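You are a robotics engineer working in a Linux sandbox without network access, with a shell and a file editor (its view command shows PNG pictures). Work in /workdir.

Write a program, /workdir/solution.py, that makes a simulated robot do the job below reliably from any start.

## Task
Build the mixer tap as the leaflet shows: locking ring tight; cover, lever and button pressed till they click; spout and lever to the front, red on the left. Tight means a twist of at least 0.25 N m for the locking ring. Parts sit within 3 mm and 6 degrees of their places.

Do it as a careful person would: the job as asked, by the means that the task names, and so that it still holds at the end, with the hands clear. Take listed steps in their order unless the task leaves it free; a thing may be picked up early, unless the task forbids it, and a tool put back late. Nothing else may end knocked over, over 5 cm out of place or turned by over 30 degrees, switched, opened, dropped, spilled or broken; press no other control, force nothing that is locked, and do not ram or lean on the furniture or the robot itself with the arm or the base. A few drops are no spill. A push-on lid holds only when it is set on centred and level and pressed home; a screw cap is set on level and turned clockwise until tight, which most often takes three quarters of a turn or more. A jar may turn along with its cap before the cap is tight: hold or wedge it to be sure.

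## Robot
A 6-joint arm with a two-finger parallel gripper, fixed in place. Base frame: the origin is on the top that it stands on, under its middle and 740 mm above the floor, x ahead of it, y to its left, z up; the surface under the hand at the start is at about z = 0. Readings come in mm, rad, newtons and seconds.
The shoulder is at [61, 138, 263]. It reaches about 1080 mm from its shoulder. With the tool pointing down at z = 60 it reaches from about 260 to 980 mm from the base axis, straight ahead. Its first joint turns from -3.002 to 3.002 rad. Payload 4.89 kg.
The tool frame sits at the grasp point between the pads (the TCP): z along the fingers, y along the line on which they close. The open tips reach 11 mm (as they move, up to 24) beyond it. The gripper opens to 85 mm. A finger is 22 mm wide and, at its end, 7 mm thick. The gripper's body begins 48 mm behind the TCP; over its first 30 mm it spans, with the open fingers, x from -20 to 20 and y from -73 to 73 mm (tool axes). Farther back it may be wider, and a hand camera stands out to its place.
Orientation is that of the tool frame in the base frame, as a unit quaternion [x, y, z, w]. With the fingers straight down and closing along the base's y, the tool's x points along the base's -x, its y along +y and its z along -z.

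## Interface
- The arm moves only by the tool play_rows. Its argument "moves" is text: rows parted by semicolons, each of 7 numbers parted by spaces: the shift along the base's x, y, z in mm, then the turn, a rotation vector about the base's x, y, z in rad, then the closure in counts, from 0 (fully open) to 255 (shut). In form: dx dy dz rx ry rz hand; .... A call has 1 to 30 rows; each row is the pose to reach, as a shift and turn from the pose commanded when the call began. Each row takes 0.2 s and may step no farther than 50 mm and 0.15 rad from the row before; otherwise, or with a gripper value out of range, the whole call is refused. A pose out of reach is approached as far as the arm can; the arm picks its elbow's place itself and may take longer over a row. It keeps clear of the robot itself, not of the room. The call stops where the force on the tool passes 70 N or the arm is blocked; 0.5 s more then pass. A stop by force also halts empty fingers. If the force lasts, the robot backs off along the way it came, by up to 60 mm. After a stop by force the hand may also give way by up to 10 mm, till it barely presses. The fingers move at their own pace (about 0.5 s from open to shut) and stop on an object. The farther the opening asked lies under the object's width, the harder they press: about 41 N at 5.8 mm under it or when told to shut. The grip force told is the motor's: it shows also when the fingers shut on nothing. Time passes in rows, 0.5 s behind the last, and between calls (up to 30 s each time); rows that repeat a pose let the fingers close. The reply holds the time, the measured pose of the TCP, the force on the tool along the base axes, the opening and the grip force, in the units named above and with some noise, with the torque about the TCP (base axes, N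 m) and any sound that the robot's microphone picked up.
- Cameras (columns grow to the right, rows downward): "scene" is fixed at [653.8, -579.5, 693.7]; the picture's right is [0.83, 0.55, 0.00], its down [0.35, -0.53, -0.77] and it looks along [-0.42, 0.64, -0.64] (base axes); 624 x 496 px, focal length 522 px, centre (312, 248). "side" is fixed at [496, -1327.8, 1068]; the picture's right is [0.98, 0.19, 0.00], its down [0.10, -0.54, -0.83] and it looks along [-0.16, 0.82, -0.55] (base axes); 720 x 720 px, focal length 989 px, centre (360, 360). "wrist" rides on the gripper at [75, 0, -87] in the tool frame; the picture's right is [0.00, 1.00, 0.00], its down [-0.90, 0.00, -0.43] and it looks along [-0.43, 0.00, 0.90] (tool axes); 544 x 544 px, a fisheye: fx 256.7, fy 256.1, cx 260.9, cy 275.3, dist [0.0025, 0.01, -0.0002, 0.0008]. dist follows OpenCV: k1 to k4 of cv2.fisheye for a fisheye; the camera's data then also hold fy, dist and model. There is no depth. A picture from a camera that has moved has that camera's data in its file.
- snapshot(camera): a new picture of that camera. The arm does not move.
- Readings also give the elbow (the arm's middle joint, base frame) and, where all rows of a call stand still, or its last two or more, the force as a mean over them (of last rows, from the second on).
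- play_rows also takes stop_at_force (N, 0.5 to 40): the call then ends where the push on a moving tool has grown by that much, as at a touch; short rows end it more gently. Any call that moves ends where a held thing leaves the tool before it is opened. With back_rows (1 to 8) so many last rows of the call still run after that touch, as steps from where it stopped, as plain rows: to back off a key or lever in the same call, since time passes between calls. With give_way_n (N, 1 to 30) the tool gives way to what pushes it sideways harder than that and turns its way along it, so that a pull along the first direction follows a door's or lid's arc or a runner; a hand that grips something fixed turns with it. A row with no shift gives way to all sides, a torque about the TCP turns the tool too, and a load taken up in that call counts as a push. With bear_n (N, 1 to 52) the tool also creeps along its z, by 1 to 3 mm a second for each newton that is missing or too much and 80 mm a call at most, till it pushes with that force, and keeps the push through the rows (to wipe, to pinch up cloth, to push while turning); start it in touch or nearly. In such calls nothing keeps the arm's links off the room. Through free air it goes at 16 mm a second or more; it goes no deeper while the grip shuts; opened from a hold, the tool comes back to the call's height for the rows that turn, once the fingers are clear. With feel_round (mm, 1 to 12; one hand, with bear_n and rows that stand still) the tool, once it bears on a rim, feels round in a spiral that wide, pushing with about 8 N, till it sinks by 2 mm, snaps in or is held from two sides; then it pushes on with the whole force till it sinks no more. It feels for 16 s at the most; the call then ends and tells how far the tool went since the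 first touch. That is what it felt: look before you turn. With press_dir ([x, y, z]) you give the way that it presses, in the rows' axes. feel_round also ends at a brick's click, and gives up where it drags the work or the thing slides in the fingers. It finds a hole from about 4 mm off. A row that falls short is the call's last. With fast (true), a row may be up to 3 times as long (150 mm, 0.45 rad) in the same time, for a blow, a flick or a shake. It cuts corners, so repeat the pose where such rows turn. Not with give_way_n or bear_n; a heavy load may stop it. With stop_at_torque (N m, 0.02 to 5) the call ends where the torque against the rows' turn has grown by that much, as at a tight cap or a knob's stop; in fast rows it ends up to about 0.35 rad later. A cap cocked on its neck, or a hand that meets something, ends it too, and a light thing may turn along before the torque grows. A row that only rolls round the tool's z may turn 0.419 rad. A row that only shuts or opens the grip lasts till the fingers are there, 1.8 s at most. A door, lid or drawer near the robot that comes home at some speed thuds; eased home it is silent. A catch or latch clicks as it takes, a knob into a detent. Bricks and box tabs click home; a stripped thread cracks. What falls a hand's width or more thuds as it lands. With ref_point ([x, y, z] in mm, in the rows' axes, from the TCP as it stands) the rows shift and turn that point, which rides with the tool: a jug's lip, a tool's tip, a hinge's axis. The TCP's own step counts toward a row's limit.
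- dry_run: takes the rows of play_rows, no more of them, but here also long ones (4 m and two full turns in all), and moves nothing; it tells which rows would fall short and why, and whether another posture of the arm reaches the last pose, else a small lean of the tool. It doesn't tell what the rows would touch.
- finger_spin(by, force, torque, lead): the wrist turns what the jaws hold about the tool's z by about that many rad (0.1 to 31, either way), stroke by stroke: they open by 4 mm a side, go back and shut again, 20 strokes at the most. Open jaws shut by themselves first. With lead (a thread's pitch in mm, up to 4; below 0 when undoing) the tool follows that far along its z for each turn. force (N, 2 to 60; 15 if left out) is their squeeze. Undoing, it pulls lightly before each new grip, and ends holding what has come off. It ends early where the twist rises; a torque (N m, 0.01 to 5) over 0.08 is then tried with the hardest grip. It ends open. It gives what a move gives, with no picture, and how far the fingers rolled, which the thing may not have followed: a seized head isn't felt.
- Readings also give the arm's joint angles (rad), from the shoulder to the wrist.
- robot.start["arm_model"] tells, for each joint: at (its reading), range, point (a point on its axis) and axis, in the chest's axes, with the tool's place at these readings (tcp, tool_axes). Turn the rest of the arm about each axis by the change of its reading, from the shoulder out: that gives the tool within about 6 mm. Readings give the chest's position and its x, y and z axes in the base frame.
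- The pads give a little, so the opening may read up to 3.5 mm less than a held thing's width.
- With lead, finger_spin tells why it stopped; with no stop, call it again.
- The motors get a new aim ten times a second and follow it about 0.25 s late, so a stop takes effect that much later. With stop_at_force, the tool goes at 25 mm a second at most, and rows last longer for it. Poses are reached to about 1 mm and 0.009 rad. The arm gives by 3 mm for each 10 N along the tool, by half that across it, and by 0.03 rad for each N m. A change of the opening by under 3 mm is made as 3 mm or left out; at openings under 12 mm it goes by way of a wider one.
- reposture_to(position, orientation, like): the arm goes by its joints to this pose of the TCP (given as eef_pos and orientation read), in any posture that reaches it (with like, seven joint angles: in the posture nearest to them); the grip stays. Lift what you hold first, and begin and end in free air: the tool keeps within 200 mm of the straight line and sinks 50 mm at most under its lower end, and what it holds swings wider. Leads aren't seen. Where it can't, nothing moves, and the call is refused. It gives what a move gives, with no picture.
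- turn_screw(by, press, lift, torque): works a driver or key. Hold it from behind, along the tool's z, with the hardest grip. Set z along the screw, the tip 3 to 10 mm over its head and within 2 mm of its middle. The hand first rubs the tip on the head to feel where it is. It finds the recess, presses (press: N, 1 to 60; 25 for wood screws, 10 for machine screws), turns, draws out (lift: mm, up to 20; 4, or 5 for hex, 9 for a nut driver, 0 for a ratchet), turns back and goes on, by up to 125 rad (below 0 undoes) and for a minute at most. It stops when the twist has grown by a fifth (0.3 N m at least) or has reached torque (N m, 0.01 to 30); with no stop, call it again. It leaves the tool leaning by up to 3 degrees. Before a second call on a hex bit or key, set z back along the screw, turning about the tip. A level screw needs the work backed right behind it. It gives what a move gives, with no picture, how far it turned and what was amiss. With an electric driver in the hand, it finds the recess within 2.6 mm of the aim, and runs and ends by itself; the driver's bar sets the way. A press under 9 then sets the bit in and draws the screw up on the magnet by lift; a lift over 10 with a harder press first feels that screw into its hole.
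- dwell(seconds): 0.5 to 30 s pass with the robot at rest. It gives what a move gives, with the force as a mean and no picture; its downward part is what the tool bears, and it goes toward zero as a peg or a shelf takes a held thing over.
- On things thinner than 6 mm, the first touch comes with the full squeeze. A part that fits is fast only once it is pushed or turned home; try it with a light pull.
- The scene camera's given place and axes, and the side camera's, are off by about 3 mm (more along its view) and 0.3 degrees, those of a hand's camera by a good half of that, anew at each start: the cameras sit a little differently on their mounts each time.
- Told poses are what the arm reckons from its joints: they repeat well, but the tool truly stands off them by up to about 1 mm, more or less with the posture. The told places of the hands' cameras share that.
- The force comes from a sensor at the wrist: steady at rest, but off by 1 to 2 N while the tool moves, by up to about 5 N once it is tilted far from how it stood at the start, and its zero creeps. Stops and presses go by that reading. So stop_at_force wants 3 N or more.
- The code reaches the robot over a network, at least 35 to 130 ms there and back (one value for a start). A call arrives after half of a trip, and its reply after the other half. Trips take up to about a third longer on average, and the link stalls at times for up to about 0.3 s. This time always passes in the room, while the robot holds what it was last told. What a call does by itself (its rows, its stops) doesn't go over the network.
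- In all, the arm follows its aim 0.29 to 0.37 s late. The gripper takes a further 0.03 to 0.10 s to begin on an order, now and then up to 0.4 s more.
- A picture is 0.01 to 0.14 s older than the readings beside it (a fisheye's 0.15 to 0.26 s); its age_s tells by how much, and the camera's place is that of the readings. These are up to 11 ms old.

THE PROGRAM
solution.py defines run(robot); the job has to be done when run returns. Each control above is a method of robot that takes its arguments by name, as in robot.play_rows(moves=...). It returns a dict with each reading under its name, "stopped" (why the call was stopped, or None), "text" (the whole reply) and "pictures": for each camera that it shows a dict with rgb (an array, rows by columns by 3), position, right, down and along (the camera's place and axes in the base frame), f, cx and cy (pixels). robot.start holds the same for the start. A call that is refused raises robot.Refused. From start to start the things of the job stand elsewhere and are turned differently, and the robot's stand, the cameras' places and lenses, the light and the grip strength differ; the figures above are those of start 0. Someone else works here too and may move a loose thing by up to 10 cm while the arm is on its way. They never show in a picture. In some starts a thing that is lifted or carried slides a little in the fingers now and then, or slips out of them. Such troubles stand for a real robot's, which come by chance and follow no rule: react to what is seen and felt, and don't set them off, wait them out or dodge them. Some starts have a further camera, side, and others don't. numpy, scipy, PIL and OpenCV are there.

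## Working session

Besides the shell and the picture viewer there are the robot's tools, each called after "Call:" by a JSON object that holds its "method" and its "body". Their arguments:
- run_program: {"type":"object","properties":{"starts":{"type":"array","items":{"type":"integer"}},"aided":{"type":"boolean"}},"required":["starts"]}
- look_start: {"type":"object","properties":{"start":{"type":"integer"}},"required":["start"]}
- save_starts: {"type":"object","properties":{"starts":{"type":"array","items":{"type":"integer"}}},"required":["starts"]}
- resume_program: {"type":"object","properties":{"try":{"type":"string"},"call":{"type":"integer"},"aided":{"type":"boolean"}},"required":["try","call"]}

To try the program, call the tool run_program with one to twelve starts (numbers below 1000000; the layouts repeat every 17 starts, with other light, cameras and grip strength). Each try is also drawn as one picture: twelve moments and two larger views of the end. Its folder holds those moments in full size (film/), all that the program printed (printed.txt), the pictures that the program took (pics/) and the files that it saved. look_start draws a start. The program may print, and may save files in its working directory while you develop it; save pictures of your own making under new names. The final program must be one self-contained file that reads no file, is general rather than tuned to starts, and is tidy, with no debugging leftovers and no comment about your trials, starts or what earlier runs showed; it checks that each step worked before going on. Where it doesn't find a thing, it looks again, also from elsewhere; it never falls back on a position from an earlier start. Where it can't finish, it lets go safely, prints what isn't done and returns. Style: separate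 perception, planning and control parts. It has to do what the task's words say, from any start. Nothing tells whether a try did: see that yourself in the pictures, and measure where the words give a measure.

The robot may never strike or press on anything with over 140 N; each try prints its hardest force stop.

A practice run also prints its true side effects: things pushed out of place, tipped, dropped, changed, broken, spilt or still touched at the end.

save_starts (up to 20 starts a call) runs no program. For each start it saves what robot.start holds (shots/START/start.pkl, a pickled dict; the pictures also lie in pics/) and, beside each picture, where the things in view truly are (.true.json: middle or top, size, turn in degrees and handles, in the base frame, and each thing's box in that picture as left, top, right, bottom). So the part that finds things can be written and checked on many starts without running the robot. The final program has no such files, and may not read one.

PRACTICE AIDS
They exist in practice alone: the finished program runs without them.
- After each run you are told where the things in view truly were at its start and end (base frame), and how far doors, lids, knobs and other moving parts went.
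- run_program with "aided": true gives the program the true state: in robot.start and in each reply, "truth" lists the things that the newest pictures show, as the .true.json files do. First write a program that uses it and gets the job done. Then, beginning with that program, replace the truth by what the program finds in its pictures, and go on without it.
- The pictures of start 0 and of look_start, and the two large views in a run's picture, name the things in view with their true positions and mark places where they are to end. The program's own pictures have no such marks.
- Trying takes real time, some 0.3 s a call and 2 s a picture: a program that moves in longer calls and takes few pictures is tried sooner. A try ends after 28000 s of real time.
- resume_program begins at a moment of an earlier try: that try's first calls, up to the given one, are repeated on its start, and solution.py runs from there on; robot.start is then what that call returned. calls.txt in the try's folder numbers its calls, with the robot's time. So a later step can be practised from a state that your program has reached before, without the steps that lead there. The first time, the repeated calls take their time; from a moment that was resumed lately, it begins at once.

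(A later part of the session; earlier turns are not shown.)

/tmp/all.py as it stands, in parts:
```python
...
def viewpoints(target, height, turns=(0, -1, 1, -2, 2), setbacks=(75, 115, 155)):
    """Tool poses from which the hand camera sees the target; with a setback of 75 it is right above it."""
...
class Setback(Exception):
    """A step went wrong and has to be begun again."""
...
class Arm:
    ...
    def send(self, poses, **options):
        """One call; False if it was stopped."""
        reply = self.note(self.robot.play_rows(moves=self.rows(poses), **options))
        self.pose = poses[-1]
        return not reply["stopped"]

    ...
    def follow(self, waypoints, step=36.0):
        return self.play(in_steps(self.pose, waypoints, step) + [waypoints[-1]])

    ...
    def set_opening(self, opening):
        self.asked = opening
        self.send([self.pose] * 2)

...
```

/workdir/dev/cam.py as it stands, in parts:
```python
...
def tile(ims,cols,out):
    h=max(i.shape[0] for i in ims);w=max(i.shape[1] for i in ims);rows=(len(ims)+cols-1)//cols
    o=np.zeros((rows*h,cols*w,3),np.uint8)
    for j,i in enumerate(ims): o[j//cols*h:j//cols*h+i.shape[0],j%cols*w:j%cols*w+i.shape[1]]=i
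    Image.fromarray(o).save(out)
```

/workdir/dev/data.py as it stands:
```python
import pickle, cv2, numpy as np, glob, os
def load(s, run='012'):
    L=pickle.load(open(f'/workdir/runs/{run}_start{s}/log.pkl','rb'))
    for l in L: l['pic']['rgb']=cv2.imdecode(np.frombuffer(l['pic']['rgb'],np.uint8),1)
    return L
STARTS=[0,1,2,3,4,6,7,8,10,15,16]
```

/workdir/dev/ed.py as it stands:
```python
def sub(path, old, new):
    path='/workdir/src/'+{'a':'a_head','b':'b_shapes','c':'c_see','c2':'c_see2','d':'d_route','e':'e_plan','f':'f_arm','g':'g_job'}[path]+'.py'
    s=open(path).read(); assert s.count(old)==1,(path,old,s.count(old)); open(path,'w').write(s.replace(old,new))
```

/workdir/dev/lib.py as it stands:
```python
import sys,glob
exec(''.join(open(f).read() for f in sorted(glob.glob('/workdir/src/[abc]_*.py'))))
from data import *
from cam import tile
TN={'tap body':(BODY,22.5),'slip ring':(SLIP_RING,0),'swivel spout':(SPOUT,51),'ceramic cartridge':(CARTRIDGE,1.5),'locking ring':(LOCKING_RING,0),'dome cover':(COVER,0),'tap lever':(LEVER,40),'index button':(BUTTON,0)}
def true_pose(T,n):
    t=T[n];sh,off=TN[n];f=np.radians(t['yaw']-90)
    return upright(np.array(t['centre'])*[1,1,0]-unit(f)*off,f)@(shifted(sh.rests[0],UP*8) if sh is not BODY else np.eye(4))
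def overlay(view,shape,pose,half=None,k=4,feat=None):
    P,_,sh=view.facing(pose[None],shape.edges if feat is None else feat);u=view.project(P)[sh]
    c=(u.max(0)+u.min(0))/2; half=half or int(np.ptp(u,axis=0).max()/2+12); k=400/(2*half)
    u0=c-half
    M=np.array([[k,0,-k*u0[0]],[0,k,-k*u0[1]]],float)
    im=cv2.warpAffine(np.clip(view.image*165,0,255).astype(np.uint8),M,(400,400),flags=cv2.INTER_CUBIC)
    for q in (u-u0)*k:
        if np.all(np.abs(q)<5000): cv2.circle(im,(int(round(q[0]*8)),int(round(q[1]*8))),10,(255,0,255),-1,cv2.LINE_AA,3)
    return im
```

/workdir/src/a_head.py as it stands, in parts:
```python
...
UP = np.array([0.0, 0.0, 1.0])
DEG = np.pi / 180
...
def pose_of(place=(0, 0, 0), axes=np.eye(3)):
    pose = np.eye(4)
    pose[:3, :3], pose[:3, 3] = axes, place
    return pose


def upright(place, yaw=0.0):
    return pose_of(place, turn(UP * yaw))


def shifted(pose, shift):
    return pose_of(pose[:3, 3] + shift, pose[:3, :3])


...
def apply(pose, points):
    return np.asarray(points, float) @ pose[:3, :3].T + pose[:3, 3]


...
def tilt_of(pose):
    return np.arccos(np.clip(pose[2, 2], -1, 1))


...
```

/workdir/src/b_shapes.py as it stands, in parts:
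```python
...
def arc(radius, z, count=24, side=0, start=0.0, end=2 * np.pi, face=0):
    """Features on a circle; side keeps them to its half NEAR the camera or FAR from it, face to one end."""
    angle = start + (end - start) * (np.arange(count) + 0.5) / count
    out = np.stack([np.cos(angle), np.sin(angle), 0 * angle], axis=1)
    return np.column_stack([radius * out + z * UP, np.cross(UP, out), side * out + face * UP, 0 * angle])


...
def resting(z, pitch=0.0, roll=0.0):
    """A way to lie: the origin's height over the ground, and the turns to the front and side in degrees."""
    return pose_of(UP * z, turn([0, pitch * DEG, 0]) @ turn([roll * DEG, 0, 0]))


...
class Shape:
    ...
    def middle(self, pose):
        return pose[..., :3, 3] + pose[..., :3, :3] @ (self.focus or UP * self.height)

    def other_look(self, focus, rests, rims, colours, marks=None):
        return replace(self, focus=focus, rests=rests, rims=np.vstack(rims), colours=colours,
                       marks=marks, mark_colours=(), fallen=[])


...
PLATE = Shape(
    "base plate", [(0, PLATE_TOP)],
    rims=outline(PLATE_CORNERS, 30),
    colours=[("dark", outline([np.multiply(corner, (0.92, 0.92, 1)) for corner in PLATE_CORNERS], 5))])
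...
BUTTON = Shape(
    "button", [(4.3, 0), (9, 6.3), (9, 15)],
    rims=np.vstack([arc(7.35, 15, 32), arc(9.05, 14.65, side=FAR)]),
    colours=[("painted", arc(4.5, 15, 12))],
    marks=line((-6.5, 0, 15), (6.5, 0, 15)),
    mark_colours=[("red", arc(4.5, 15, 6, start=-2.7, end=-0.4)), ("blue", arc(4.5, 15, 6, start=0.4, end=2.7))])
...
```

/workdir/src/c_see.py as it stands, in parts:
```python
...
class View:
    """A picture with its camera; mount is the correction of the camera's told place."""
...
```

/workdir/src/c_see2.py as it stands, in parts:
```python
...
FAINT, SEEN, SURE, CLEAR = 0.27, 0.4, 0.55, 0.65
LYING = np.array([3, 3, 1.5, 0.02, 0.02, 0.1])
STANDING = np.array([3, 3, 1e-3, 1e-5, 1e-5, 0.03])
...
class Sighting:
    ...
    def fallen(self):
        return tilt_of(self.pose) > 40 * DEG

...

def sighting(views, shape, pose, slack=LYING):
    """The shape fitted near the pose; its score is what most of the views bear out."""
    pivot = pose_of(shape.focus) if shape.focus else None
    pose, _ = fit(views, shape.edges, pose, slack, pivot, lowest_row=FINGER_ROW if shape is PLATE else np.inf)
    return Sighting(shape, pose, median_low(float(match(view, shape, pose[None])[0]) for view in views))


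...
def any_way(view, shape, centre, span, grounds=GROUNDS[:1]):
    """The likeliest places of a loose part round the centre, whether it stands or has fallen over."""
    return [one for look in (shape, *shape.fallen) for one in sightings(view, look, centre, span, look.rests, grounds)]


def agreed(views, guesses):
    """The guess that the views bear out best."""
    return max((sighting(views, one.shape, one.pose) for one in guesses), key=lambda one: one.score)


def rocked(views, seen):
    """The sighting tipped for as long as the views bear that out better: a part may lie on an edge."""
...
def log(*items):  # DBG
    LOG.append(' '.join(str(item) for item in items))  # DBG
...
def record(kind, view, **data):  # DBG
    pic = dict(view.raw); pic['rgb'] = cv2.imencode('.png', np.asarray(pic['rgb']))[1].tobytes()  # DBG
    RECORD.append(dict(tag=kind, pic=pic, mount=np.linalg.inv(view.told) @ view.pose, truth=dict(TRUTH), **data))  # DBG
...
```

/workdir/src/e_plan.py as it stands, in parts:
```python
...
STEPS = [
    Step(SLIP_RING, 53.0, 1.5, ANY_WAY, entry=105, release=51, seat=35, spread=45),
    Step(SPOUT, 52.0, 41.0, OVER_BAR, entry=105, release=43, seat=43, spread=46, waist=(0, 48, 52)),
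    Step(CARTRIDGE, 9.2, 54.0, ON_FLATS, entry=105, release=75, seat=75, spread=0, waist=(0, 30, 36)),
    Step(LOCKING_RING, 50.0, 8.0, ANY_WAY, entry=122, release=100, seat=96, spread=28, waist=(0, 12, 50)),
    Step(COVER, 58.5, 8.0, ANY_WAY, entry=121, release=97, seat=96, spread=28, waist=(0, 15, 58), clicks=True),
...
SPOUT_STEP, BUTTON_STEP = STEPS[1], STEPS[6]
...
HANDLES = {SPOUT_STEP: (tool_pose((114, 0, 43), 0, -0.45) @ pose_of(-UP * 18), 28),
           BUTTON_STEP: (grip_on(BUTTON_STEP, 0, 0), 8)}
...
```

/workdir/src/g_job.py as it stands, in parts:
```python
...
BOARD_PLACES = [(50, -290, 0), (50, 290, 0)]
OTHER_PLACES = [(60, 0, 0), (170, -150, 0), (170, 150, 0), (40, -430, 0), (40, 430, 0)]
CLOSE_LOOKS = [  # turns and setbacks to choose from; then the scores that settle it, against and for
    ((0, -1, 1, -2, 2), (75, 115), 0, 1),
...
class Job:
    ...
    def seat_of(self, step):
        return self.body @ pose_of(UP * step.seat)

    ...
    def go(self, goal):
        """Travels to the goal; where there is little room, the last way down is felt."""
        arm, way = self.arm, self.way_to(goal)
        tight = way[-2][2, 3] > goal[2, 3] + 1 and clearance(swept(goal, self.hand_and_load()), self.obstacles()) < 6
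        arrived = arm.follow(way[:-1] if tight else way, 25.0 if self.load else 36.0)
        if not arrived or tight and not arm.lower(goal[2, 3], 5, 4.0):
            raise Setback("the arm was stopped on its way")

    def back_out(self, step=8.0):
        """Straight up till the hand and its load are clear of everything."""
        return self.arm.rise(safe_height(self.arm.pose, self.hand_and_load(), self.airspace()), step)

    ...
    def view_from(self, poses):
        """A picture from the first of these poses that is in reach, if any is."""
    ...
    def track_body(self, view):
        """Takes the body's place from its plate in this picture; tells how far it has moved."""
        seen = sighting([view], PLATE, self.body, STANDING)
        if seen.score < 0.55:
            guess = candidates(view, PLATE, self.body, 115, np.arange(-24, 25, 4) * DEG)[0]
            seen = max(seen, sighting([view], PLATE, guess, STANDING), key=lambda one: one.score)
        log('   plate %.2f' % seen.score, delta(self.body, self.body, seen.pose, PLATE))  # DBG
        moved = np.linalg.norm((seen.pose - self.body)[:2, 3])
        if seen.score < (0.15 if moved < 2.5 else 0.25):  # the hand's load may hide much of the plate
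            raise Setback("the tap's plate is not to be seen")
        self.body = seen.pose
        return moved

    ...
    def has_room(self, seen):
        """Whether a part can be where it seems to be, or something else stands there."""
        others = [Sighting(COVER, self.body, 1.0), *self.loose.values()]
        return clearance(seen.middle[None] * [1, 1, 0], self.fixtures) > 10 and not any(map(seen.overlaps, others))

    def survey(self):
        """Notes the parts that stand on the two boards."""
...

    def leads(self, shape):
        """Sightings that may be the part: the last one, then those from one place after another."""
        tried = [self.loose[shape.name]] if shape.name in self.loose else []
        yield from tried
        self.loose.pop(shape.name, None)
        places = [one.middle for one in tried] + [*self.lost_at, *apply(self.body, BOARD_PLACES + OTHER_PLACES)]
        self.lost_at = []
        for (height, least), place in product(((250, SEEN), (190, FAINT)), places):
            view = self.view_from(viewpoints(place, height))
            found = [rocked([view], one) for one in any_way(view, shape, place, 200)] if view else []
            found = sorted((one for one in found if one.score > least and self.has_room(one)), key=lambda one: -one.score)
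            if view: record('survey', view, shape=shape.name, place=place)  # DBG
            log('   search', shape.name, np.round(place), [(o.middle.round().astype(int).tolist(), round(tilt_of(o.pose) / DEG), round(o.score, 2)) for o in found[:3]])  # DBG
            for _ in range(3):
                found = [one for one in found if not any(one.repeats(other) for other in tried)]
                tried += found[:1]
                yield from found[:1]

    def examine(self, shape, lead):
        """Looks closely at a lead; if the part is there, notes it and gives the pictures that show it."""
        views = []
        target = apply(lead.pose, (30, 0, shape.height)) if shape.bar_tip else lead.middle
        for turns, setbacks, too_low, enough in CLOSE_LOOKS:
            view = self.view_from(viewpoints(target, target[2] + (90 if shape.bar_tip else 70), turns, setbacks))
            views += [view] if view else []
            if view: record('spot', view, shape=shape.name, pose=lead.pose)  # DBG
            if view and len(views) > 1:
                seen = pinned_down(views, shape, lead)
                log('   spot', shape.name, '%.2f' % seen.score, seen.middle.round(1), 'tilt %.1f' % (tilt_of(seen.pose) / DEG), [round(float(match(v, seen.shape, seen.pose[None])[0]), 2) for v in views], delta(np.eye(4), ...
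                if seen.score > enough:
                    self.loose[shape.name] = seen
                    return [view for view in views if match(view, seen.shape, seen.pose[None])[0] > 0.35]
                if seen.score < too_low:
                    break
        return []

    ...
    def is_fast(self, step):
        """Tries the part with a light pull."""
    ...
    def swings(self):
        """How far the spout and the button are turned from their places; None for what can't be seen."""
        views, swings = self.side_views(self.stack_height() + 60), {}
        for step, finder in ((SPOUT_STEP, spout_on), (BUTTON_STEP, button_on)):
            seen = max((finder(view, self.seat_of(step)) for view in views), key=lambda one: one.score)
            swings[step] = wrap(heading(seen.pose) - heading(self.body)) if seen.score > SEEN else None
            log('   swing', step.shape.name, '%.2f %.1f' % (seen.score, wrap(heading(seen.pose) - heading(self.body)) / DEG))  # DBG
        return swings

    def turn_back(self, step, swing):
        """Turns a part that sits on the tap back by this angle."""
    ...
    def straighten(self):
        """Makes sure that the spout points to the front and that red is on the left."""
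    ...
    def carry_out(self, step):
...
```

```bash
cd /workdir && grep -A5 "stand up" runs/031_start20/log.txt | cut -c1-130; cd dev; python3 - <<'EOF'
from lib import *
L=load(20,'031')
R=[l for l in L if l['tag']=='spot']
tile([overlay(View(l['pic'],l['mount']),BUTTON.fallen[1],l['pose'],half=55) for l in R[:2]],2,'/workdir/pics/v7.png')
EOF
```

```text
   stand up: pick lean 0 put lean 68 tilt 178 -> 111 [-6.  -0.  21.2  1. ]
      t657 [388.7 -17.9  98.9] F[-0.2  0.4 -0.5] w35.5 
      t658 [369.  -12.1  78. ] F[-0.2  0.6  0.3] w35.5 
      t661 [369.3 -12.1  43.1] F[-0.8  0.6  0.9] w35.5 stopped in row 14: FORCE; 's line, as far along as the tool got
Trying again: the fingers met something beside the button.
      t663 [369.3 -12.1  43.1] F[-0.3  0.2 -0.5] w46.6 
--
   stand up: pick lean 0 put lean 69 tilt 179 -> 111 [-6.   0.  21.2  1. ]
      t683 [363.2  -8.6  78.5] F[-0.4  0.4 -0.5] w36.3 
      t686 [363.5  -8.8  43. ] F[-0.2  0.3  0.2] w36.3 stopped in row 15: FORCE; 's line, as far along as the tool got
Trying again: the fingers met something beside the button.
      t687 [363.5  -8.8  43. ] F[-0.3  0.4 -0.2] w48.5 
      t689 [363.4  -8.7  75.1] F[-0.1  0.4 -0.7] w48.5 
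```

View /workdir/pics/v7.png

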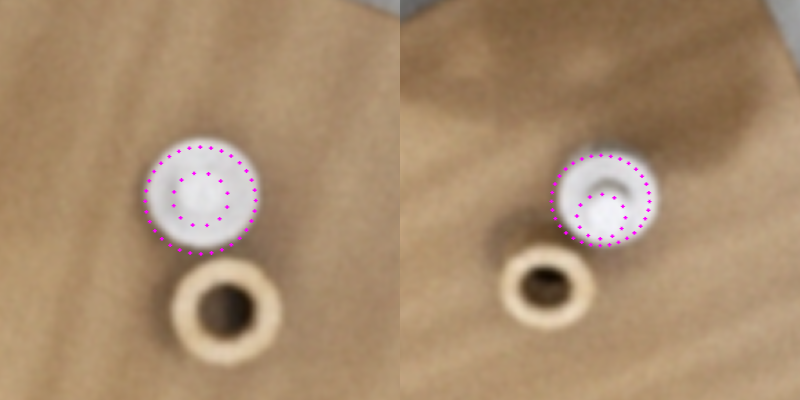

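```bash
cd /workdir && cat dev/ev.py | head -30; python3 dev/ev.py '01[0-7]*' | grep ' .*d[0-9]' | cut -c1-190
```

```text
import glob,re,sys,numpy as np
for d in sorted(glob.glob('/workdir/runs/%s_start*'%sys.argv[1])):
    try: T=open(d+'/log.txt').read().splitlines()
    except Exception:
        T=open(d+'/printed.txt').read().splitlines()
    ev=[]
    for t in T:
        m=re.search(r'TRUTH (.*?) (\[.*?\]) -> (\[.*?\]) yaw (\S+) (\S+) tilt (\S+)',t)
        if not m: continue
        a,b=np.array(eval(m[2])),np.array(eval(m[3]))
        if b[2]<60 and not (a[2]>100 and np.linalg.norm((a-b)[:2])<5): ev.append('%s d%.0f z%.0f>%.0f yaw%+.0f t%s'%(m[1].split()[-1] if 'ring' not in m[1] else m[1][:4],np.linalg.norm((a-b)[:2]),a[2],b[2],(float(m[5])-float(m[4])+180)%360-180,m[6]))
    print(d.split('/')[-1],'; '.join(ev))
014_start17 cartridge d9 z44>44 yaw+2 t0; board d10 z19>19 yaw+3 t0; spout d222 z125>24 yaw-15 t23; cartridge d51 z44>44 yaw-8 t0; board d60 z19>19 yaw-8 t0; spout d175 z108>21 yaw+48 t90
014_start18 slip d1 z19>22 yaw-1 t7
014_start19 cartridge d7 z44>44 yaw+1 t0; board d9 z19>19 yaw+1 t0; button d3 z16>16 yaw+1 t0; cover d20 z23>23 yaw-18 t0
014_start20 cartridge d4 z44>44 yaw+0 t0; board d4 z19>19 yaw+0 t0; lock d4 z21>21 yaw+0 t0
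014_start32 slip d8 z39>39 yaw+0 t1; body d8 z53>53 yaw+0 t0; slip d8 z39>39 yaw+1 t1; body d9 z53>53 yaw+1 t0; slip d21 z39>39 yaw-3 t1; lock d224 z171>21 yaw-33 t0; body d20 z53>53 yaw-3 t
016_start17 cartridge d311 z156>44 yaw-107 t0; button d133 z16>16 yaw+83 t0
016_start19 cover d3 z23>23 yaw+0 t0; button d3 z16>16 yaw+0 t0; board d3 z11>11 yaw+1 t0
016_start20 slip d349 z130>19 yaw+37 t0; cartridge d264 z156>44 yaw+150 t0; button d59 z16>16 yaw-28 t180
017_start24 lever d82 z30>20 yaw+16 t24
017_start29 button d59 z16>17 yaw+29 t73
017_start33 button d85 z16>16 yaw+12 t53
017_start34 lever d67 z30>24 yaw-75 t90; lever d5 z24>24 yaw+2 t90
```

```bash
cd /workdir && for x in 016_start20:button 017_start29:button 017_start33:button 017_start24:lever 016_start17:button; do r=${x%:*}; p=${x#*:}; echo == $x; sed -n "/STEP $p/,\$p" runs/$r/log.txt | grep -v picture | grep -m1 -B9 "TRUTH .*$p" | cut -c1-120; done
```

```text
== 016_start20:button
STEP button
      t605 [467.9  12.   92.5] F[-0.5  0.4  0.2] w85.1 
   spot button 0.91 [395.3  34.1  23.6] tilt 0.1 [-0.6 -0.4 1.1 | 0.0 0.1 0.6]
   grip yaw 0 lean 0 room 73.9
      t609 [395.5  33.9  89.8] F[-0.5  0.6 -1. ] w85.1 
   TRUTH index button [395.0, 34.0, 16.0] -> [363.0, -15.0, 16.0] yaw -11.0 -39.0 tilt 180
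== 017_start29:button
      t401 [ 389.9 -426.2   58.8] F[0.  0.3 0.1] w30.7 
      t403 [ 389.2 -427.    38.9] F[-0.1  0.2 -0.1] w30.7 
      t404 [ 389.2 -426.5   40.1] F[-0.5  0.  -0.2] w30.7 
      t406 [ 389.1 -426.6   40.1] F[ 0.3 -0.2 -0.3] w7.9 
Trying again: the fingers did not close on the button.
      t407 [ 389.2 -426.6   40.1] F[ 0.4 -0.4 -0.3] w20.8 
      t409 [ 389.1 -426.7   77.8] F[ 0.2  0.  -0.4] w20.8 
STEP button
      t411 [ 419.8 -495.1   92.8] F[-0.1  0.5  0.1] w85.1 
   TRUTH index button [388.0, -427.0, 16.0] -> [351.0, -381.0, 17.0] yaw 154.0 -177.0 tilt 73
== 017_start33:button
      t382 [ 321.1 -107.3   59.4] F[ 0.6  0.4 -0.4] w30.8 
      t384 [ 320.9 -106.9   39.5] F[ 0.7  0.7 -0.2] w30.8 
      t385 [ 320.3 -107.6   40.6] F[ 0.7  0.8 -0.3] w30.8 
      t386 [ 320.3 -107.6   40.6] F[ 0.6  0.5 -0.5] w7.9 
Trying again: the fingers did not close on the button.
      t388 [ 320.3 -107.6   40.6] F[ 0.8  0.7 -0.3] w19.9 
      t389 [ 320.7 -108.3   78.1] F[ 0.5  0.4 -0.5] w19.9 
STEP button
      t391 [ 369.1 -164.8   92.5] F[0.7 0.6 0.1] w85.2 
   TRUTH index button [319.0, -108.0, 16.0] -> [277.0, -182.0, 16.0] yaw -101.0 -89.0 tilt 53
== 017_start24:lever
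STEP lever
      t313 [ 352.4 -364.5  107.2] F[0.4 0.  0.7] w85.3 
   TRUTH dome cover [352.0, 79.0, 180.0] -> [353.0, 80.0, 111.0] yaw 143.0 143.0 tilt 0
   TRUTH tap lever [364.0, -296.0, 30.0] -> [326.0, -223.0, 20.0] yaw 88.0 104.0 tilt 24
== 016_start17:button
      t541 [ 527.3 -185.3   40.9] F[-1.6  0.5  1. ] w31.2 stops so far: 1, the hardest at 70 N
      t542 [ 527.3 -185.3   40.9] F[-1.5  0.5  1.2] w18.0 stops so far: 1, the hardest at 70 N
      t544 [ 527.1 -185.5   42.9] F[-0.5  0.6  0.3] w18.0 stops so far: 1, the hardest at 70 N
      t546 [ 527.3 -185.    86.4] F[-1.6  0.4  0.8] w18.0 stops so far: 1, the hardest at 70 N
      t550 [451.1 -45.6 135.4] F[-1.5  0.8  0.4] w8.4 stops so far: 1, the hardest at 70 N / stopped in row 14: the held
Trying again: the arm was stopped on its way.
      t551 [451.2 -45.4 135.4] F[-1.4  0.9  0.5] w20.4 stops so far: 1, the hardest at 70 N
STEP button
      t554 [ 552.9 -155.3  249.6] F[-1.6  0.2  0.6] w84.8 stops so far: 1, the hardest at 70 N
   TRUTH index button [527.0, -185.0, 16.0] -> [463.0, -68.0, 16.0] yaw 55.0 138.0 tilt 0
```

```bash
cd /workdir && python3 - <<'EOF'
import sys; sys.path.insert(0,'/workdir/dev')
from ed import sub
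sub('b','''    BUTTON.other_look((0, 0, 7), [resting(15, 180)], [arc(9, 7, 32), arc(4.3, 0, 12)],
                      [("white", np.vstack([arc(7, 7, 12), arc(2.5, 0, 6)]))])]''','''    BUTTON.other_look(
        (0, 0, 7), [resting(15, 180)], [arc(9, 7, 32), arc(4.3, 0, 12)],
        [("white", arc(7, 7, 12)), ("white", arc(1.5, 0, 6))])]''')
EOF
sed -i "s/TRIES=2/TRIES=8/" exp/res.py; python3 exp/res.py 016 20 6
```

```text
(no output)
```

Call:
{"method": "resume_program", "body": {"try": "016_start20", "call": 310, "aided": true}}

```text
start 20: the program ran to its end; ended at 815 s after 121 calls; force stops 0; side effects: none; picture: runs/033_start20/film.png
truly, at the start (base frame, mm): slip ring middle [-10.0, 363.0, 19.0], turned -54.0 degrees; swivel spout middle [130.0, 310.0, 35.0], turned -54.0 degrees; ceramic cartridge middle [107.0, 387.0, 44.0], turned 105.0 degrees; locking ring middle [452.0, 57.0, 21.0], turned -39.0 degrees; dome cover middle [400.0, -72.0, 23.0], turned -169.0 degrees; tap lever middle [575.0, -20.0, 30.0], turned 82.0 degrees; index button middle [395.0, 34.0, 16.0], turned -10.0 degrees; spout board middle [77.0, 345.0, 19.0], turned -54.0 degrees; leaflet middle [440.0, 341.0, 133.0], turned -45.0 degrees; tap body middle [283.0, 184.0, 53.0], turned -45.0 degrees
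truly, at the end (base frame, mm): slip ring middle [301.0, 200.0, 39.0], turned -91.0 degrees; swivel spout middle [264.0, 164.0, 70.0], turned -46.0 degrees; dome cover middle [300.0, 200.0, 111.0], turned -93.0 degrees; tap lever middle [272.0, 172.0, 153.0], turned -45.0 degrees; index button middle [301.0, 200.0, 160.0], turned -46.0 degrees; tap body middle [284.0, 184.0, 53.0], turned -46.0 degrees; leaflet middle [440.0, 341.0, 133.0], turned -45.0 degrees; spout board middle [77.0, 345.0, 19.0], turned -54.0 degrees; lever board middle [477.0, -25.0, 11.0], turned -45.0 degrees
Trying again: the fingers met something beside the button.
Trying again: the fingers met something beside the button.
built
```

```bash
cd /workdir; grep -v "^      " runs/033_start20/log.txt | grep -v "^   above\|^   sett\|STEP\|plate" | cut -c1-130 | head -50
```

```text
survey {}
   search button [ 59. 370.   0.] []
   search button [470. -39.   0.] [([365, -15, 16], 179, 0.8)]
   spot button 0.76 [363.4 -14.9  17. ] tilt 178.6 [0.76, 0.79] [-1.2 0.4 0.8 | -0.4 -0.8 -2.8]
   stand up: pick lean 0 put lean 69 tilt 179 -> 111 [-6.   0.  21.2  1. ]
Trying again: the fingers met something beside the button.
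   spot button 0.75 [363.8 -14.8  13.8] tilt 179.9 [0.75, 0.76] [0.2 0.2 -3.1 | 0.9 1.1 -0.4]
   stand up: pick lean 0 put lean 70 tilt 180 -> 110 [-6.  -0.  21.2  1. ]
Trying again: the fingers met something beside the button.
   spot button 0.75 [363.6 -14.7  16.3] tilt 178.2 [0.75, 0.8] [0.0 -0.1 2.4 | -1.0 -1.4 -4.4]
   stand up: pick lean 0 put lean 68 tilt 178 -> 114 [-3.  -0.  21.2  1. ]
   TRUTH index button [363.0, -15.0, 16.0] -> [473.0, -16.0, 17.0] yaw -39.0 -119.0 tilt 90
   search button [470. -14.  19.] [([474, -15, 16], 168, 0.42), ([470, -13, 15], 90, 0.4)]
   spot button 0.57 [472.9 -14.9  16.3] tilt 90.2 [0.63, 0.57] [-7.3 3.9 8.1 | 102.8 -19.0 121.3]
   stand up: pick lean 11 put lean 63 tilt 90 -> 16 [-3.   0.  19.2  1. ]
   TRUTH index button [473.0, -16.0, 17.0] -> [498.0, -41.0, 16.0] yaw -119.0 162.0 tilt 0
   search button [494. -39.  18.] [([499, -40, 23], 0, 0.76), ([497, -39, 15], 30, 0.66), ([498, -39, 16], 61, 0.4)]
   spot button 0.85 [498.8 -40.5  23.6] tilt 0.1 [0.92, 0.85] [-0.5 -0.3 0.8 | -0.1 -0.1 0.2]
   grip yaw 0 lean 0 room 46.2
   TRUTH index button [498.0, -41.0, 16.0] -> [301.0, 200.0, 187.0] yaw 162.0 -45.0 tilt 1
   hand button kept 0.66 [-1.2 -0.3 -0.8 | 0.0 0.0 -0.7] slid 0.66 [1.1 -0.3 -1.8 | 0.0 5.6 -0.6]
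   aim off [0.32 0.17] goal z 183.7
   lowered gap -0.5
   TRUTH index button [301.0, 200.0, 187.0] -> [301.0, 200.0, 160.0] yaw -45.0 -46.0 tilt 0
   swing spout 0.66 1.0
   swing button 0.86 -1.0
```

```bash
cd /workdir && python3 - <<'EOF'
import sys; sys.path.insert(0,'/workdir/dev')
from ed import sub
s=open('/workdir/src/g_job.py').read()
a=s.index('    def leads(self, shape):'); b=s.index('    def examine(')
s=s[:a]+'''    def leads(self, shape):
        """Sightings that may be the part: the last one, then those near by, then those from all over the worktop."""
        tried = [self.loose[shape.name]] if shape.name in self.loose else []
        yield from tried
        self.loose.pop(shape.name, None)
        near, self.lost_at = [one.middle for one in tried] + self.lost_at, []
        far = apply(self.body, BOARD_PLACES + OTHER_PLACES)
        for (height, least), place in [*product(SEARCH_LOOKS, near), *product(SEARCH_LOOKS, far)]:
            view = self.view_from(viewpoints(place, height))
            found = [rocked([view], one) for one in any_way(view, shape, place, 200)] if view else []
            found = [one for one in found if one.score > least and self.has_room(one)]
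            if view: record('survey', view, shape=shape.name, place=place)  # DBG
            log('   search', shape.name, np.round(place), [(o.middle.round().astype(int).tolist(), round(tilt_of(o.pose) / DEG), round(o.score, 2)) for o in sorted(found, key=lambda o: -o.score)[:3]])  # DBG
            for _ in range(3):
                found = [one for one in found if not any(map(one.repeats, tried))]
                if found:
                    tried.append(clearest(found))
                    yield tried[-1]

'''+s[b:]
open('/workdir/src/g_job.py','w').write(s)
sub('g','CLOSE_LOOKS = [','SEARCH_LOOKS = [(250, SEEN), (190, FAINT)]  # the height, and the least score that is followed up\nCLOSE_LOOKS = [')
sub('g','seen = max(seen, sighting([view], PLATE, guess, STANDING), key=lambda one: one.score)','seen = clearest([seen, sighting([view], PLATE, guess, STANDING)])')
sub('g','seen = max((finder(view, self.seat_of(step)) for view in views), key=lambda one: one.score)','seen = clearest(finder(view, self.seat_of(step)) for view in views)')
sub('c2','''    return max((sighting(views, one.shape, one.pose) for one in guesses), key=lambda one: one.score)''','''    return clearest(sighting(views, one.shape, one.pose) for one in guesses)''')
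sub('c2','''def sighting(views, shape, pose, slack=LYING):''','''def clearest(found):
    return max(found, key=lambda one: one.score)


def sighting(views, shape, pose, slack=LYING):''')
EOF
cat > exp/drop.py <<'EOF'

DROPPED=set()
_feed=Job.feed
def feed(self, step, goal):
    if step not in DROPPED:
        DROPPED.add(step)
        self.arm.follow([shifted(goal, UP * (step.entry - step.release + DROP))], 12.0)
        log('DROP', step.shape.name)
        self.arm.set_opening(step.opening); self.arm.asked = step.width - 10
        self.arm.send([self.arm.pose]); self.arm.reading['grip_width']=0
        raise Setback('dropped on purpose')
    return _feed(self, step, goal)
Job.feed=feed
DROP=18
def work(job):
    job.survey()
    for step in STEPS:
        job.carry_out(step)
        if step.clicks: print('fast', step.shape.name, job.is_fast(step)); job.back_out()
    job.turn_back(SPOUT_STEP, 0.0)
    for step, a in ((SPOUT_STEP, 0.45), (BUTTON_STEP, -0.3)):
        arm, (handle, opening) = job.arm, HANDLES[step]
        way = [job.seat_of(step) @ upright((0, 0, 0), angle) @ handle for angle in np.linspace(0, a, 12)]
        arm.asked = opening + 22
        job.go(way[0] @ pose_of(-UP * 110)); arm.follow(way[:1], 8.0); arm.set_opening(opening); arm.follow(way, 3.0)
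        arm.set_opening(opening + 22); arm.follow([arm.pose @ pose_of(-UP * 110)], 15.0)
    job.straighten(); print('built')
EOF
sed -i "s/self.arm.set_opening(step.opening); self.arm.asked = step.width - 10/self.arm.set_opening(step.opening)/; /self.arm.send(\[self.arm.pose\]); self.arm.reading/d" exp/drop.py
python3 exp/res.py 023 33 0 exp/drop.py; grep -n -m1 "^body" runs/023_start33/log.txt; awk '$2>25 && $2<36' runs/023_start33/calls.txt; grep -B2 -m1 "^body" runs/023_start33/log.txt | cut -c1-50
```

```text
13:body [354.3  79.9   0. ] 179.7 [1.2 0.7 3.2] [0.72, 0.66, 0.55, 0.73]
23 28.7 s play_rows
24 30.6 s play_rows
25 30.7 s snapshot
26 32.0 s dry_run
      t18 [351.3  76.9 149.9] F[ 0.   0.5 -0.1] w8
      picture
body [354.3  79.9   0. ] 179.7 [1.2 0.7 3.2] [0.72
```

Call:
{"method": "resume_program", "body": {"try": "023_start33", "call": 17, "aided": true}}

```text
start 33: the program ran to its end; ended at 117 s after 69 calls; force stops 0; side effects: none; picture: runs/034_start33/film.png
truly, at the start (base frame, mm): slip ring middle [226.0, 396.0, 19.0], turned -83.0 degrees; swivel spout middle [323.0, 282.0, 35.0], turned -83.0 degrees; ceramic cartridge middle [372.0, 405.0, 44.0], turned 92.0 degrees; locking ring middle [234.0, -193.0, 21.0], turned 112.0 degrees; dome cover middle [234.0, -311.0, 23.0], turned 151.0 degrees; tap lever middle [372.0, -240.0, 30.0], turned 111.0 degrees; index button middle [319.0, -108.0, 16.0], turned -101.0 degrees; spout board middle [293.0, 339.0, 19.0], turned -83.0 degrees; tap body middle [331.0, 80.0, 53.0], turned -90.0 degrees; leaflet middle [551.0, 63.0, 133.0], turned -91.0 degrees
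truly, at the end (base frame, mm): slip ring middle [353.0, 80.0, 39.0], turned -135.0 degrees; swivel spout middle [323.0, 282.0, 35.0], turned -83.0 degrees; ceramic cartridge middle [372.0, 405.0, 44.0], turned 92.0 degrees; locking ring middle [234.0, -193.0, 21.0], turned 112.0 degrees; dome cover middle [234.0, -311.0, 23.0], turned 151.0 degrees; tap lever middle [372.0, -240.0, 30.0], turned 111.0 degrees; index button middle [319.0, -108.0, 16.0], turned -101.0 degrees; lever board middle [314.0, -210.0, 11.0], turned -90.0 degrees; tap body middle [331.0, 80.0, 53.0], turned -90.0 degrees; leaflet middle [551.0, 63.0, 133.0], turned -91.0 degrees
Trying again: dropped on purpose.
STOP the slip ring is nowhere to be seen
```

```bash
cd /workdir; grep -v "^      " runs/034_start33/log.txt | grep -v "^   above\|^   sett\|STEP\|plate\|grip yaw\|aim off\|hand \|Trying again: dropped" | cut -c1-130 | head -80
```

```text
survey {'slip ring': ([227, 398, 24], 0.91), 'cover': ([234, -311, 38], 0.77), 'spout': ([372, 288, 61], 0.76), 'locking ring': ([
   spot slip ring 0.84 [226.7 397.   22.4] tilt 0.9 [0.94, 0.84] [-0.6 -0.6 -1.9 | -0.5 0.3 1.9]
   TRUTH slip ring [226.0, 396.0, 19.0] -> [354.0, 80.0, 128.0] yaw -83.0 -132.0 tilt 0
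DROP slip ring
   TRUTH slip ring [354.0, 80.0, 128.0] -> [353.0, 80.0, 39.0] yaw -132.0 -135.0 tilt 0
   on tap 0.26 [0.4 0.4 -1.7 | 0.1 0.9 10.1]
   search slip ring [290. 238.  80.] []
   search slip ring [354.  80. 145.] []
   search slip ring [227. 397.  15.] []
   search slip ring [290. 238.  80.] []
   search slip ring [354.  80. 145.] []
   search slip ring [227. 397.  15.] []
   search slip ring [306. 370.  -0.] []
   search slip ring [ 303. -210.   -0.] []
   search slip ring [306. 370.  -0.] []
   search slip ring [ 303. -210.   -0.] []
```

```bash
cd /workdir && ls && wc -l src/* && cat build.sh && cat src/a_head.py src/b_shapes.py
```

```text
build.sh
dev
exp
pics
runs
shots
solution.py
src
start0
   81 src/a_head.py
  191 src/b_shapes.py
  159 src/c_see.py
  255 src/c_see2.py
  175 src/d_route.py
  178 src/e_plan.py
  148 src/f_arm.py
  565 src/g_job.py
 1752 total
#!/bin/sh
cd /workdir
cat src/[a-z]_*.py > /tmp/all.py
if [ "$1" = final ]; then grep -v '# DBG$' /tmp/all.py | python3 -c "
import sys,re
print(re.sub(r'\n{4,}','\n\n\n',sys.stdin.read()).rstrip())" > solution.py; else cp /tmp/all.py solution.py; fi
python3 -c "import ast;ast.parse(open('solution.py').read())" && python3 -m pyflakes solution.py 2>/dev/null; wc -l solution.py
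"""Builds the mixer tap: slip ring, spout, cartridge, locking ring, cover, lever, button.

The file has four parts: the shapes of the things, perception (pictures to poses),
planning (poses to routes and grasps) and control (the arm, and the job's steps).
Lengths are in mm, angles in rad. A pose is a 4 x 4 matrix in the base frame.
"""
from dataclasses import dataclass, field, replace
from itertools import product
from statistics import median_low

import cv2
import numpy as np
from scipy.ndimage import maximum_filter
from scipy.spatial.transform import Rotation

UP = np.array([0.0, 0.0, 1.0])
DEG = np.pi / 180


def wrap(angle):
    return (angle + np.pi) % (2 * np.pi) - np.pi


def turn(vector):
    return Rotation.from_rotvec(vector).as_matrix()


def turn_between(start, end):
    """Rotation vector, in base axes, that takes one pose's axes to another's."""
    return Rotation.from_matrix(end[:3, :3] @ start[:3, :3].T).as_rotvec()


def pose_of(place=(0, 0, 0), axes=np.eye(3)):
    pose = np.eye(4)
    pose[:3, :3], pose[:3, 3] = axes, place
    return pose


def upright(place, yaw=0.0):
    return pose_of(place, turn(UP * yaw))


def shifted(pose, shift):
    return pose_of(pose[:3, 3] + shift, pose[:3, :3])


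def at_height(pose, z):
    return shifted(pose, UP * (z - pose[2, 3]))


def nudge(change, pivot=(0, 0, 0)):
    """A small motion, three shifts and three turns about the pivot, as a pose."""
    axes = turn(change[3:6])
    return pose_of(change[:3] + pivot - axes @ pivot, axes)


def apply(pose, points):
    return np.asarray(points, float) @ pose[:3, :3].T + pose[:3, 3]


def heading(pose):
    return np.arctan2(pose[1, 0], pose[0, 0])


def tilt_of(pose):
    return np.arccos(np.clip(pose[2, 2], -1, 1))


def unit(angle):
    return np.array([np.cos(angle), np.sin(angle), 0.0])


def tool_pose(place, yaw, lean=0.0):
    """Fingers down, tool x towards yaw, then leant about the line on which they close."""
    return pose_of(place, turn(UP * yaw) @ np.diag([1.0, -1.0, -1.0]) @ turn([0, lean, 0]))


def tip_reach(opening):
    """How far the fingertips stand beyond the TCP at this opening."""
    return 24.3 - 57 * (1 - np.sqrt(1 - (opening / 114 - 0.098) ** 2))



# ------------------------------------------------------------------ the shapes of the things
# A thing's own frame has its origin on its axis, at its underside; x points to its front.
# A feature is a row of ten numbers: place, tangent, the side from which it shows (or zeros),
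# and how far it lies beside that place as seen from the camera (for a cylinder's outline).

NEAR, FAR = 1, -1
BOARD_TOP, PLATE_TOP = 8.0, 20.0
GROUNDS = (BOARD_TOP, 0.0, PLATE_TOP)


def arc(radius, z, count=24, side=0, start=0.0, end=2 * np.pi, face=0):
    """Features on a circle; side keeps them to its half NEAR the camera or FAR from it, face to one end."""
    angle = start + (end - start) * (np.arange(count) + 0.5) / count
    out = np.stack([np.cos(angle), np.sin(angle), 0 * angle], axis=1)
    return np.column_stack([radius * out + z * UP, np.cross(UP, out), side * out + face * UP, 0 * angle])


def line(start, end, count=12, side=(0, 0, 0), beside=0.0):
    start, along = np.array(start, float), np.subtract(end, start)
    points = start + (np.arange(count)[:, None] + 0.5) / count * along
    return np.hstack([points, np.tile([*along / np.linalg.norm(along), *side, beside], (count, 1))])


def outline(corners, count):
    return np.vstack([line(a, b, count) for a, b in zip(corners, corners[1:] + corners[:1])])


def square(half, z, count):
    return outline([(half, half, z), (-half, half, z), (-half, -half, z), (half, -half, z)], count)


def bar_top(root, tip):
    """Top edges of a bar along x; root and tip are (x, half width, z)."""
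    mirror = np.array([1, -1, 1])
    return np.vstack([line(root, tip, 20), line(root * mirror, tip * mirror, 20), line(tip, tip * mirror, 4)])


def bar_sides(half_width, *lines):
    """Lines, each from one (x, z) to another, on both side faces of a bar."""
    return np.vstack([line((x0, side * half_width, z0), (x1, side * half_width, z1), 16, (0, side, 0))
                      for (x0, z0), (x1, z1) in lines for side in (-1, 1)])


def drum(radius, bottom, top, count=8):
    """A cylinder seen from the side."""
    return np.vstack([arc(radius, z, 24, NEAR) for z in (bottom, top)]
                     + [line(UP * bottom, UP * top, count, beside=side * radius) for side in (-1, 1)])


def crest(radius, *heights):
    """The upper side of a cylinder that lies: lower down, metal mirrors the ground and is lost against it."""
    return np.vstack([arc(radius, z, 16, NEAR, np.pi - 0.8, np.pi + 0.8) for z in heights])


def resting(z, pitch=0.0, roll=0.0):
    """A way to lie: the origin's height over the ground, and the turns to the front and side in degrees."""
    return pose_of(UP * z, turn([0, pitch * DEG, 0]) @ turn([roll * DEG, 0, 0]))


@dataclass(eq=False)
class Shape:
    """A thing and how it looks: its rims and colours, and the marks that show its heading."""
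    name: str
    profile: list               # corners (radius, z) of the round part
    rims: np.ndarray
    colours: list
    marks: np.ndarray = None
    mark_colours: list = ()
    rests: list = (resting(0),)
    bar_tip: tuple = None       # x, half width, z
    focus: tuple = None         # the middle of what shows, if that isn't the top
    in_hand: "Shape" = None     # how it looks in the hand, if the fingers hide its top
    fallen: list = field(default_factory=list)  # how it looks on its side or upside down

    @property
    def radius(self):
        return max(radius for radius, _ in self.profile)

    @property
    def height(self):
        return self.profile[-1][1]

    @property
    def keyed(self):
        return self.marks is not None

    @property
    def edges(self):
        return np.vstack([self.rims, self.marks]) if self.keyed else self.rims

    def middle(self, pose):
        return pose[..., :3, 3] + pose[..., :3, :3] @ (self.focus or UP * self.height)

    def other_look(self, focus, rests, rims, colours, marks=None):
        return replace(self, focus=focus, rests=rests, rims=np.vstack(rims), colours=colours,
                       marks=marks, mark_colours=(), fallen=[])


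PLATE_CORNERS = [(100, 75, PLATE_TOP), (-55, 75, PLATE_TOP), (-55, -75, PLATE_TOP), (100, -75, PLATE_TOP)]
PLATE = Shape(
    "base plate", [(0, PLATE_TOP)],
    rims=outline(PLATE_CORNERS, 30),
    colours=[("dark", outline([np.multiply(corner, (0.92, 0.92, 1)) for corner in PLATE_CORNERS], 5))])
BODY = Shape(
    "tap body", [(20.4, 105)],
    rims=arc(20.4, 105, 24, start=0.3, end=2 * np.pi - 0.3),
    colours=[("brass", arc(15, 100, 12))],
    marks=PLATE.rims,
    mark_colours=PLATE.colours)
SLIP_RING = Shape(
    "slip ring", [(26.2, 0), (26.2, 8)],
    rims=np.vstack([arc(26.2, 8, 32, FAR), arc(25.8, 0, 32, NEAR), arc(21.8, 8, 32, NEAR), arc(22.2, 0, 32, FAR)]),
    colours=[("white", arc(24, 8))],
    rests=[resting(7), resting(0)])
SPOUT = Shape(
    "spout", [(26, 0), (26, 52)],
    rims=np.vstack([arc(26, 52, 32), arc(22.8, 52, 32)]),
    colours=[],
    marks=bar_top((32, 11.8, 38.7), (126.8, 11.7, 55)),
    mark_colours=[("grey", line((35, 0, 39), (120, 0, 54)))],
    rests=[resting(1.3, 3), resting(10, 23)],
    bar_tip=(127, 12, 55))
CARTRIDGE = Shape(
    "cartridge", [(17.5, 0), (17.5, 42.4), (6, 72)],
    rims=np.vstack([arc(17.55, 42.4, 32), arc(11.85, 51, side=FAR), arc(11.7, 42.4, side=NEAR)]),
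    colours=[("blue", arc(9.5, 51, 12)), ("white", np.vstack([arc(16, 42.4, 12), arc(2, 72, 4)]))],
    marks=square(4.42, 72, 5))
LUG = np.vstack([line((19, -2, z), (19, 2, z), 3) for z in (24, 27, 30)])
LOCKING_RING = Shape(
    "locking ring", [(24.5, 0), (24.5, 25)],
    rims=np.vstack([arc(23.95, 25, 40), arc(12.15, 25, 32)]),
    colours=[("brass", arc(18, 25))])
COVER = Shape(
    "cover", [(28.5, 0), (28.5, 30)],
    rims=np.vstack([arc(27.5, 28.2, 32), arc(12.6, 30, 32)]),
    colours=[("grey", np.vstack([arc(16, 30, 12), arc(22, 29.5, 12)]))])
LEVER = Shape(
    "lever", [(20, 0), (20, 28)],
    rims=np.vstack([arc(18.35, 26.2, 32, start=0.5, end=2 * np.pi - 0.5), arc(5.3, 28, 12)]),
    colours=[("grey", arc(12, 28, 12))],
    marks=bar_top((24, 7.8, 28), (97.8, 7.7, 42.3)),
    mark_colours=[("grey", line((28, 0, 28.5), (92, 0, 41)))],
    rests=[resting(0), resting(8, 24)],
    bar_tip=(98, 8, 43))
BUTTON = Shape(
    "button", [(4.3, 0), (9, 6.3), (9, 15)],
    rims=np.vstack([arc(7.35, 15, 32), arc(9.05, 14.65, side=FAR)]),
    colours=[("painted", arc(4.5, 15, 12))],
    marks=line((-6.5, 0, 15), (6.5, 0, 15)),
    mark_colours=[("red", arc(4.5, 15, 6, start=-2.7, end=-0.4)), ("blue", arc(4.5, 15, 6, start=0.4, end=2.7))])

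CARTRIDGE.in_hand = CARTRIDGE.other_look(
    (0, 0, 36), [],
    [arc(radius, z, 48, NEAR) for radius, z in ((16.75, 0), (17.4, 10.5), (17.55, 42.4), (11.7, 42.4))],
    [("blue", np.vstack([arc(17, 5, 24, NEAR), arc(11.7, 46, 24, NEAR)])), ("grey", arc(17.5, 36, 24, NEAR))])
SPOUT.fallen = [SPOUT.other_look(
    (50, 0, 33), [resting(26, 6.3, 90), resting(26, 6.3, -90)],
    [bar_sides(12, ((25, 37.5), (127, 55)), ((25, 16), (127, 45)))],
    [("grey", bar_sides(12, ((30, 28), (122, 49))))], drum(26, 0, 52, 4))]
CARTRIDGE.fallen = [CARTRIDGE.other_look(
    (0, 0, 32), [resting(17.5, 90)],
    [drum(17.5, 10.5, 42.4), drum(17, 0, 10.5, 3), drum(11.7, 42.4, 51, 3)],
    CARTRIDGE.in_hand.colours)]
LOCKING_RING.fallen = [
    LOCKING_RING.other_look(
        (0, 0, 12.5), [resting(24.5, 90)],
        [crest(24.5, 0, 25), drum(24.5, 0, 25)[::2], arc(12.15, 25, 16, face=1), arc(21.5, 0, 16, face=-1)],
        [("brass", crest(24.5, 5, 20))]),
    LOCKING_RING.other_look(
        (0, 0, 0), [resting(25, 180)], [arc(24.2, 0, 40), arc(21.5, 0, 32)], [("brass", arc(23, 0))])]
COVER.fallen = [
    COVER.other_look(
        (0, 0, 14), [resting(28.5, 90)],
        [crest(28.5, 0, 27.5), drum(28.5, 0, 27.5)[::3], arc(12.6, 30, 16, face=1)],
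        [("grey", crest(28.5, 5, 22)), ("gleam", crest(28.5, 14)[4:12])]),
    COVER.other_look(
        (0, 0, 0), [resting(30, 180)], [arc(28.5, 0, 40), arc(26, 0, 32)], [("grey", arc(27.3, 0))])]
LEVER.fallen = [LEVER.other_look(
    (40, 0, 24), [resting(20, 6.9, 90), resting(20, 6.9, -90)],
    [bar_sides(8, ((20, 27.6), (99, 43.2)), ((20, 17.1), (99, 38.2)))],
    [("grey", bar_sides(8, ((24, 23.3), (95, 39.5))))], drum(20, 0, 27, 4))]
BUTTON.fallen = [
    BUTTON.other_look(
        (0, 0, 9), [resting(3.5, 53), resting(6.7, 73), resting(9, 90)],
        [drum(9, 6.3, 14.7, 5), drum(4.3, 0, 3, 3)[:24], arc(7.35, 15, face=1)],
        [("white", arc(9, 11, 24, NEAR)), ("painted", arc(4.5, 15, 12, face=1))]),
    BUTTON.other_look(
        (0, 0, 7), [resting(15, 180)], [arc(9, 7, 32), arc(4.3, 0, 12)],
        [("white", arc(7, 7, 12)), ("white", arc(1.5, 0, 6))])]
```

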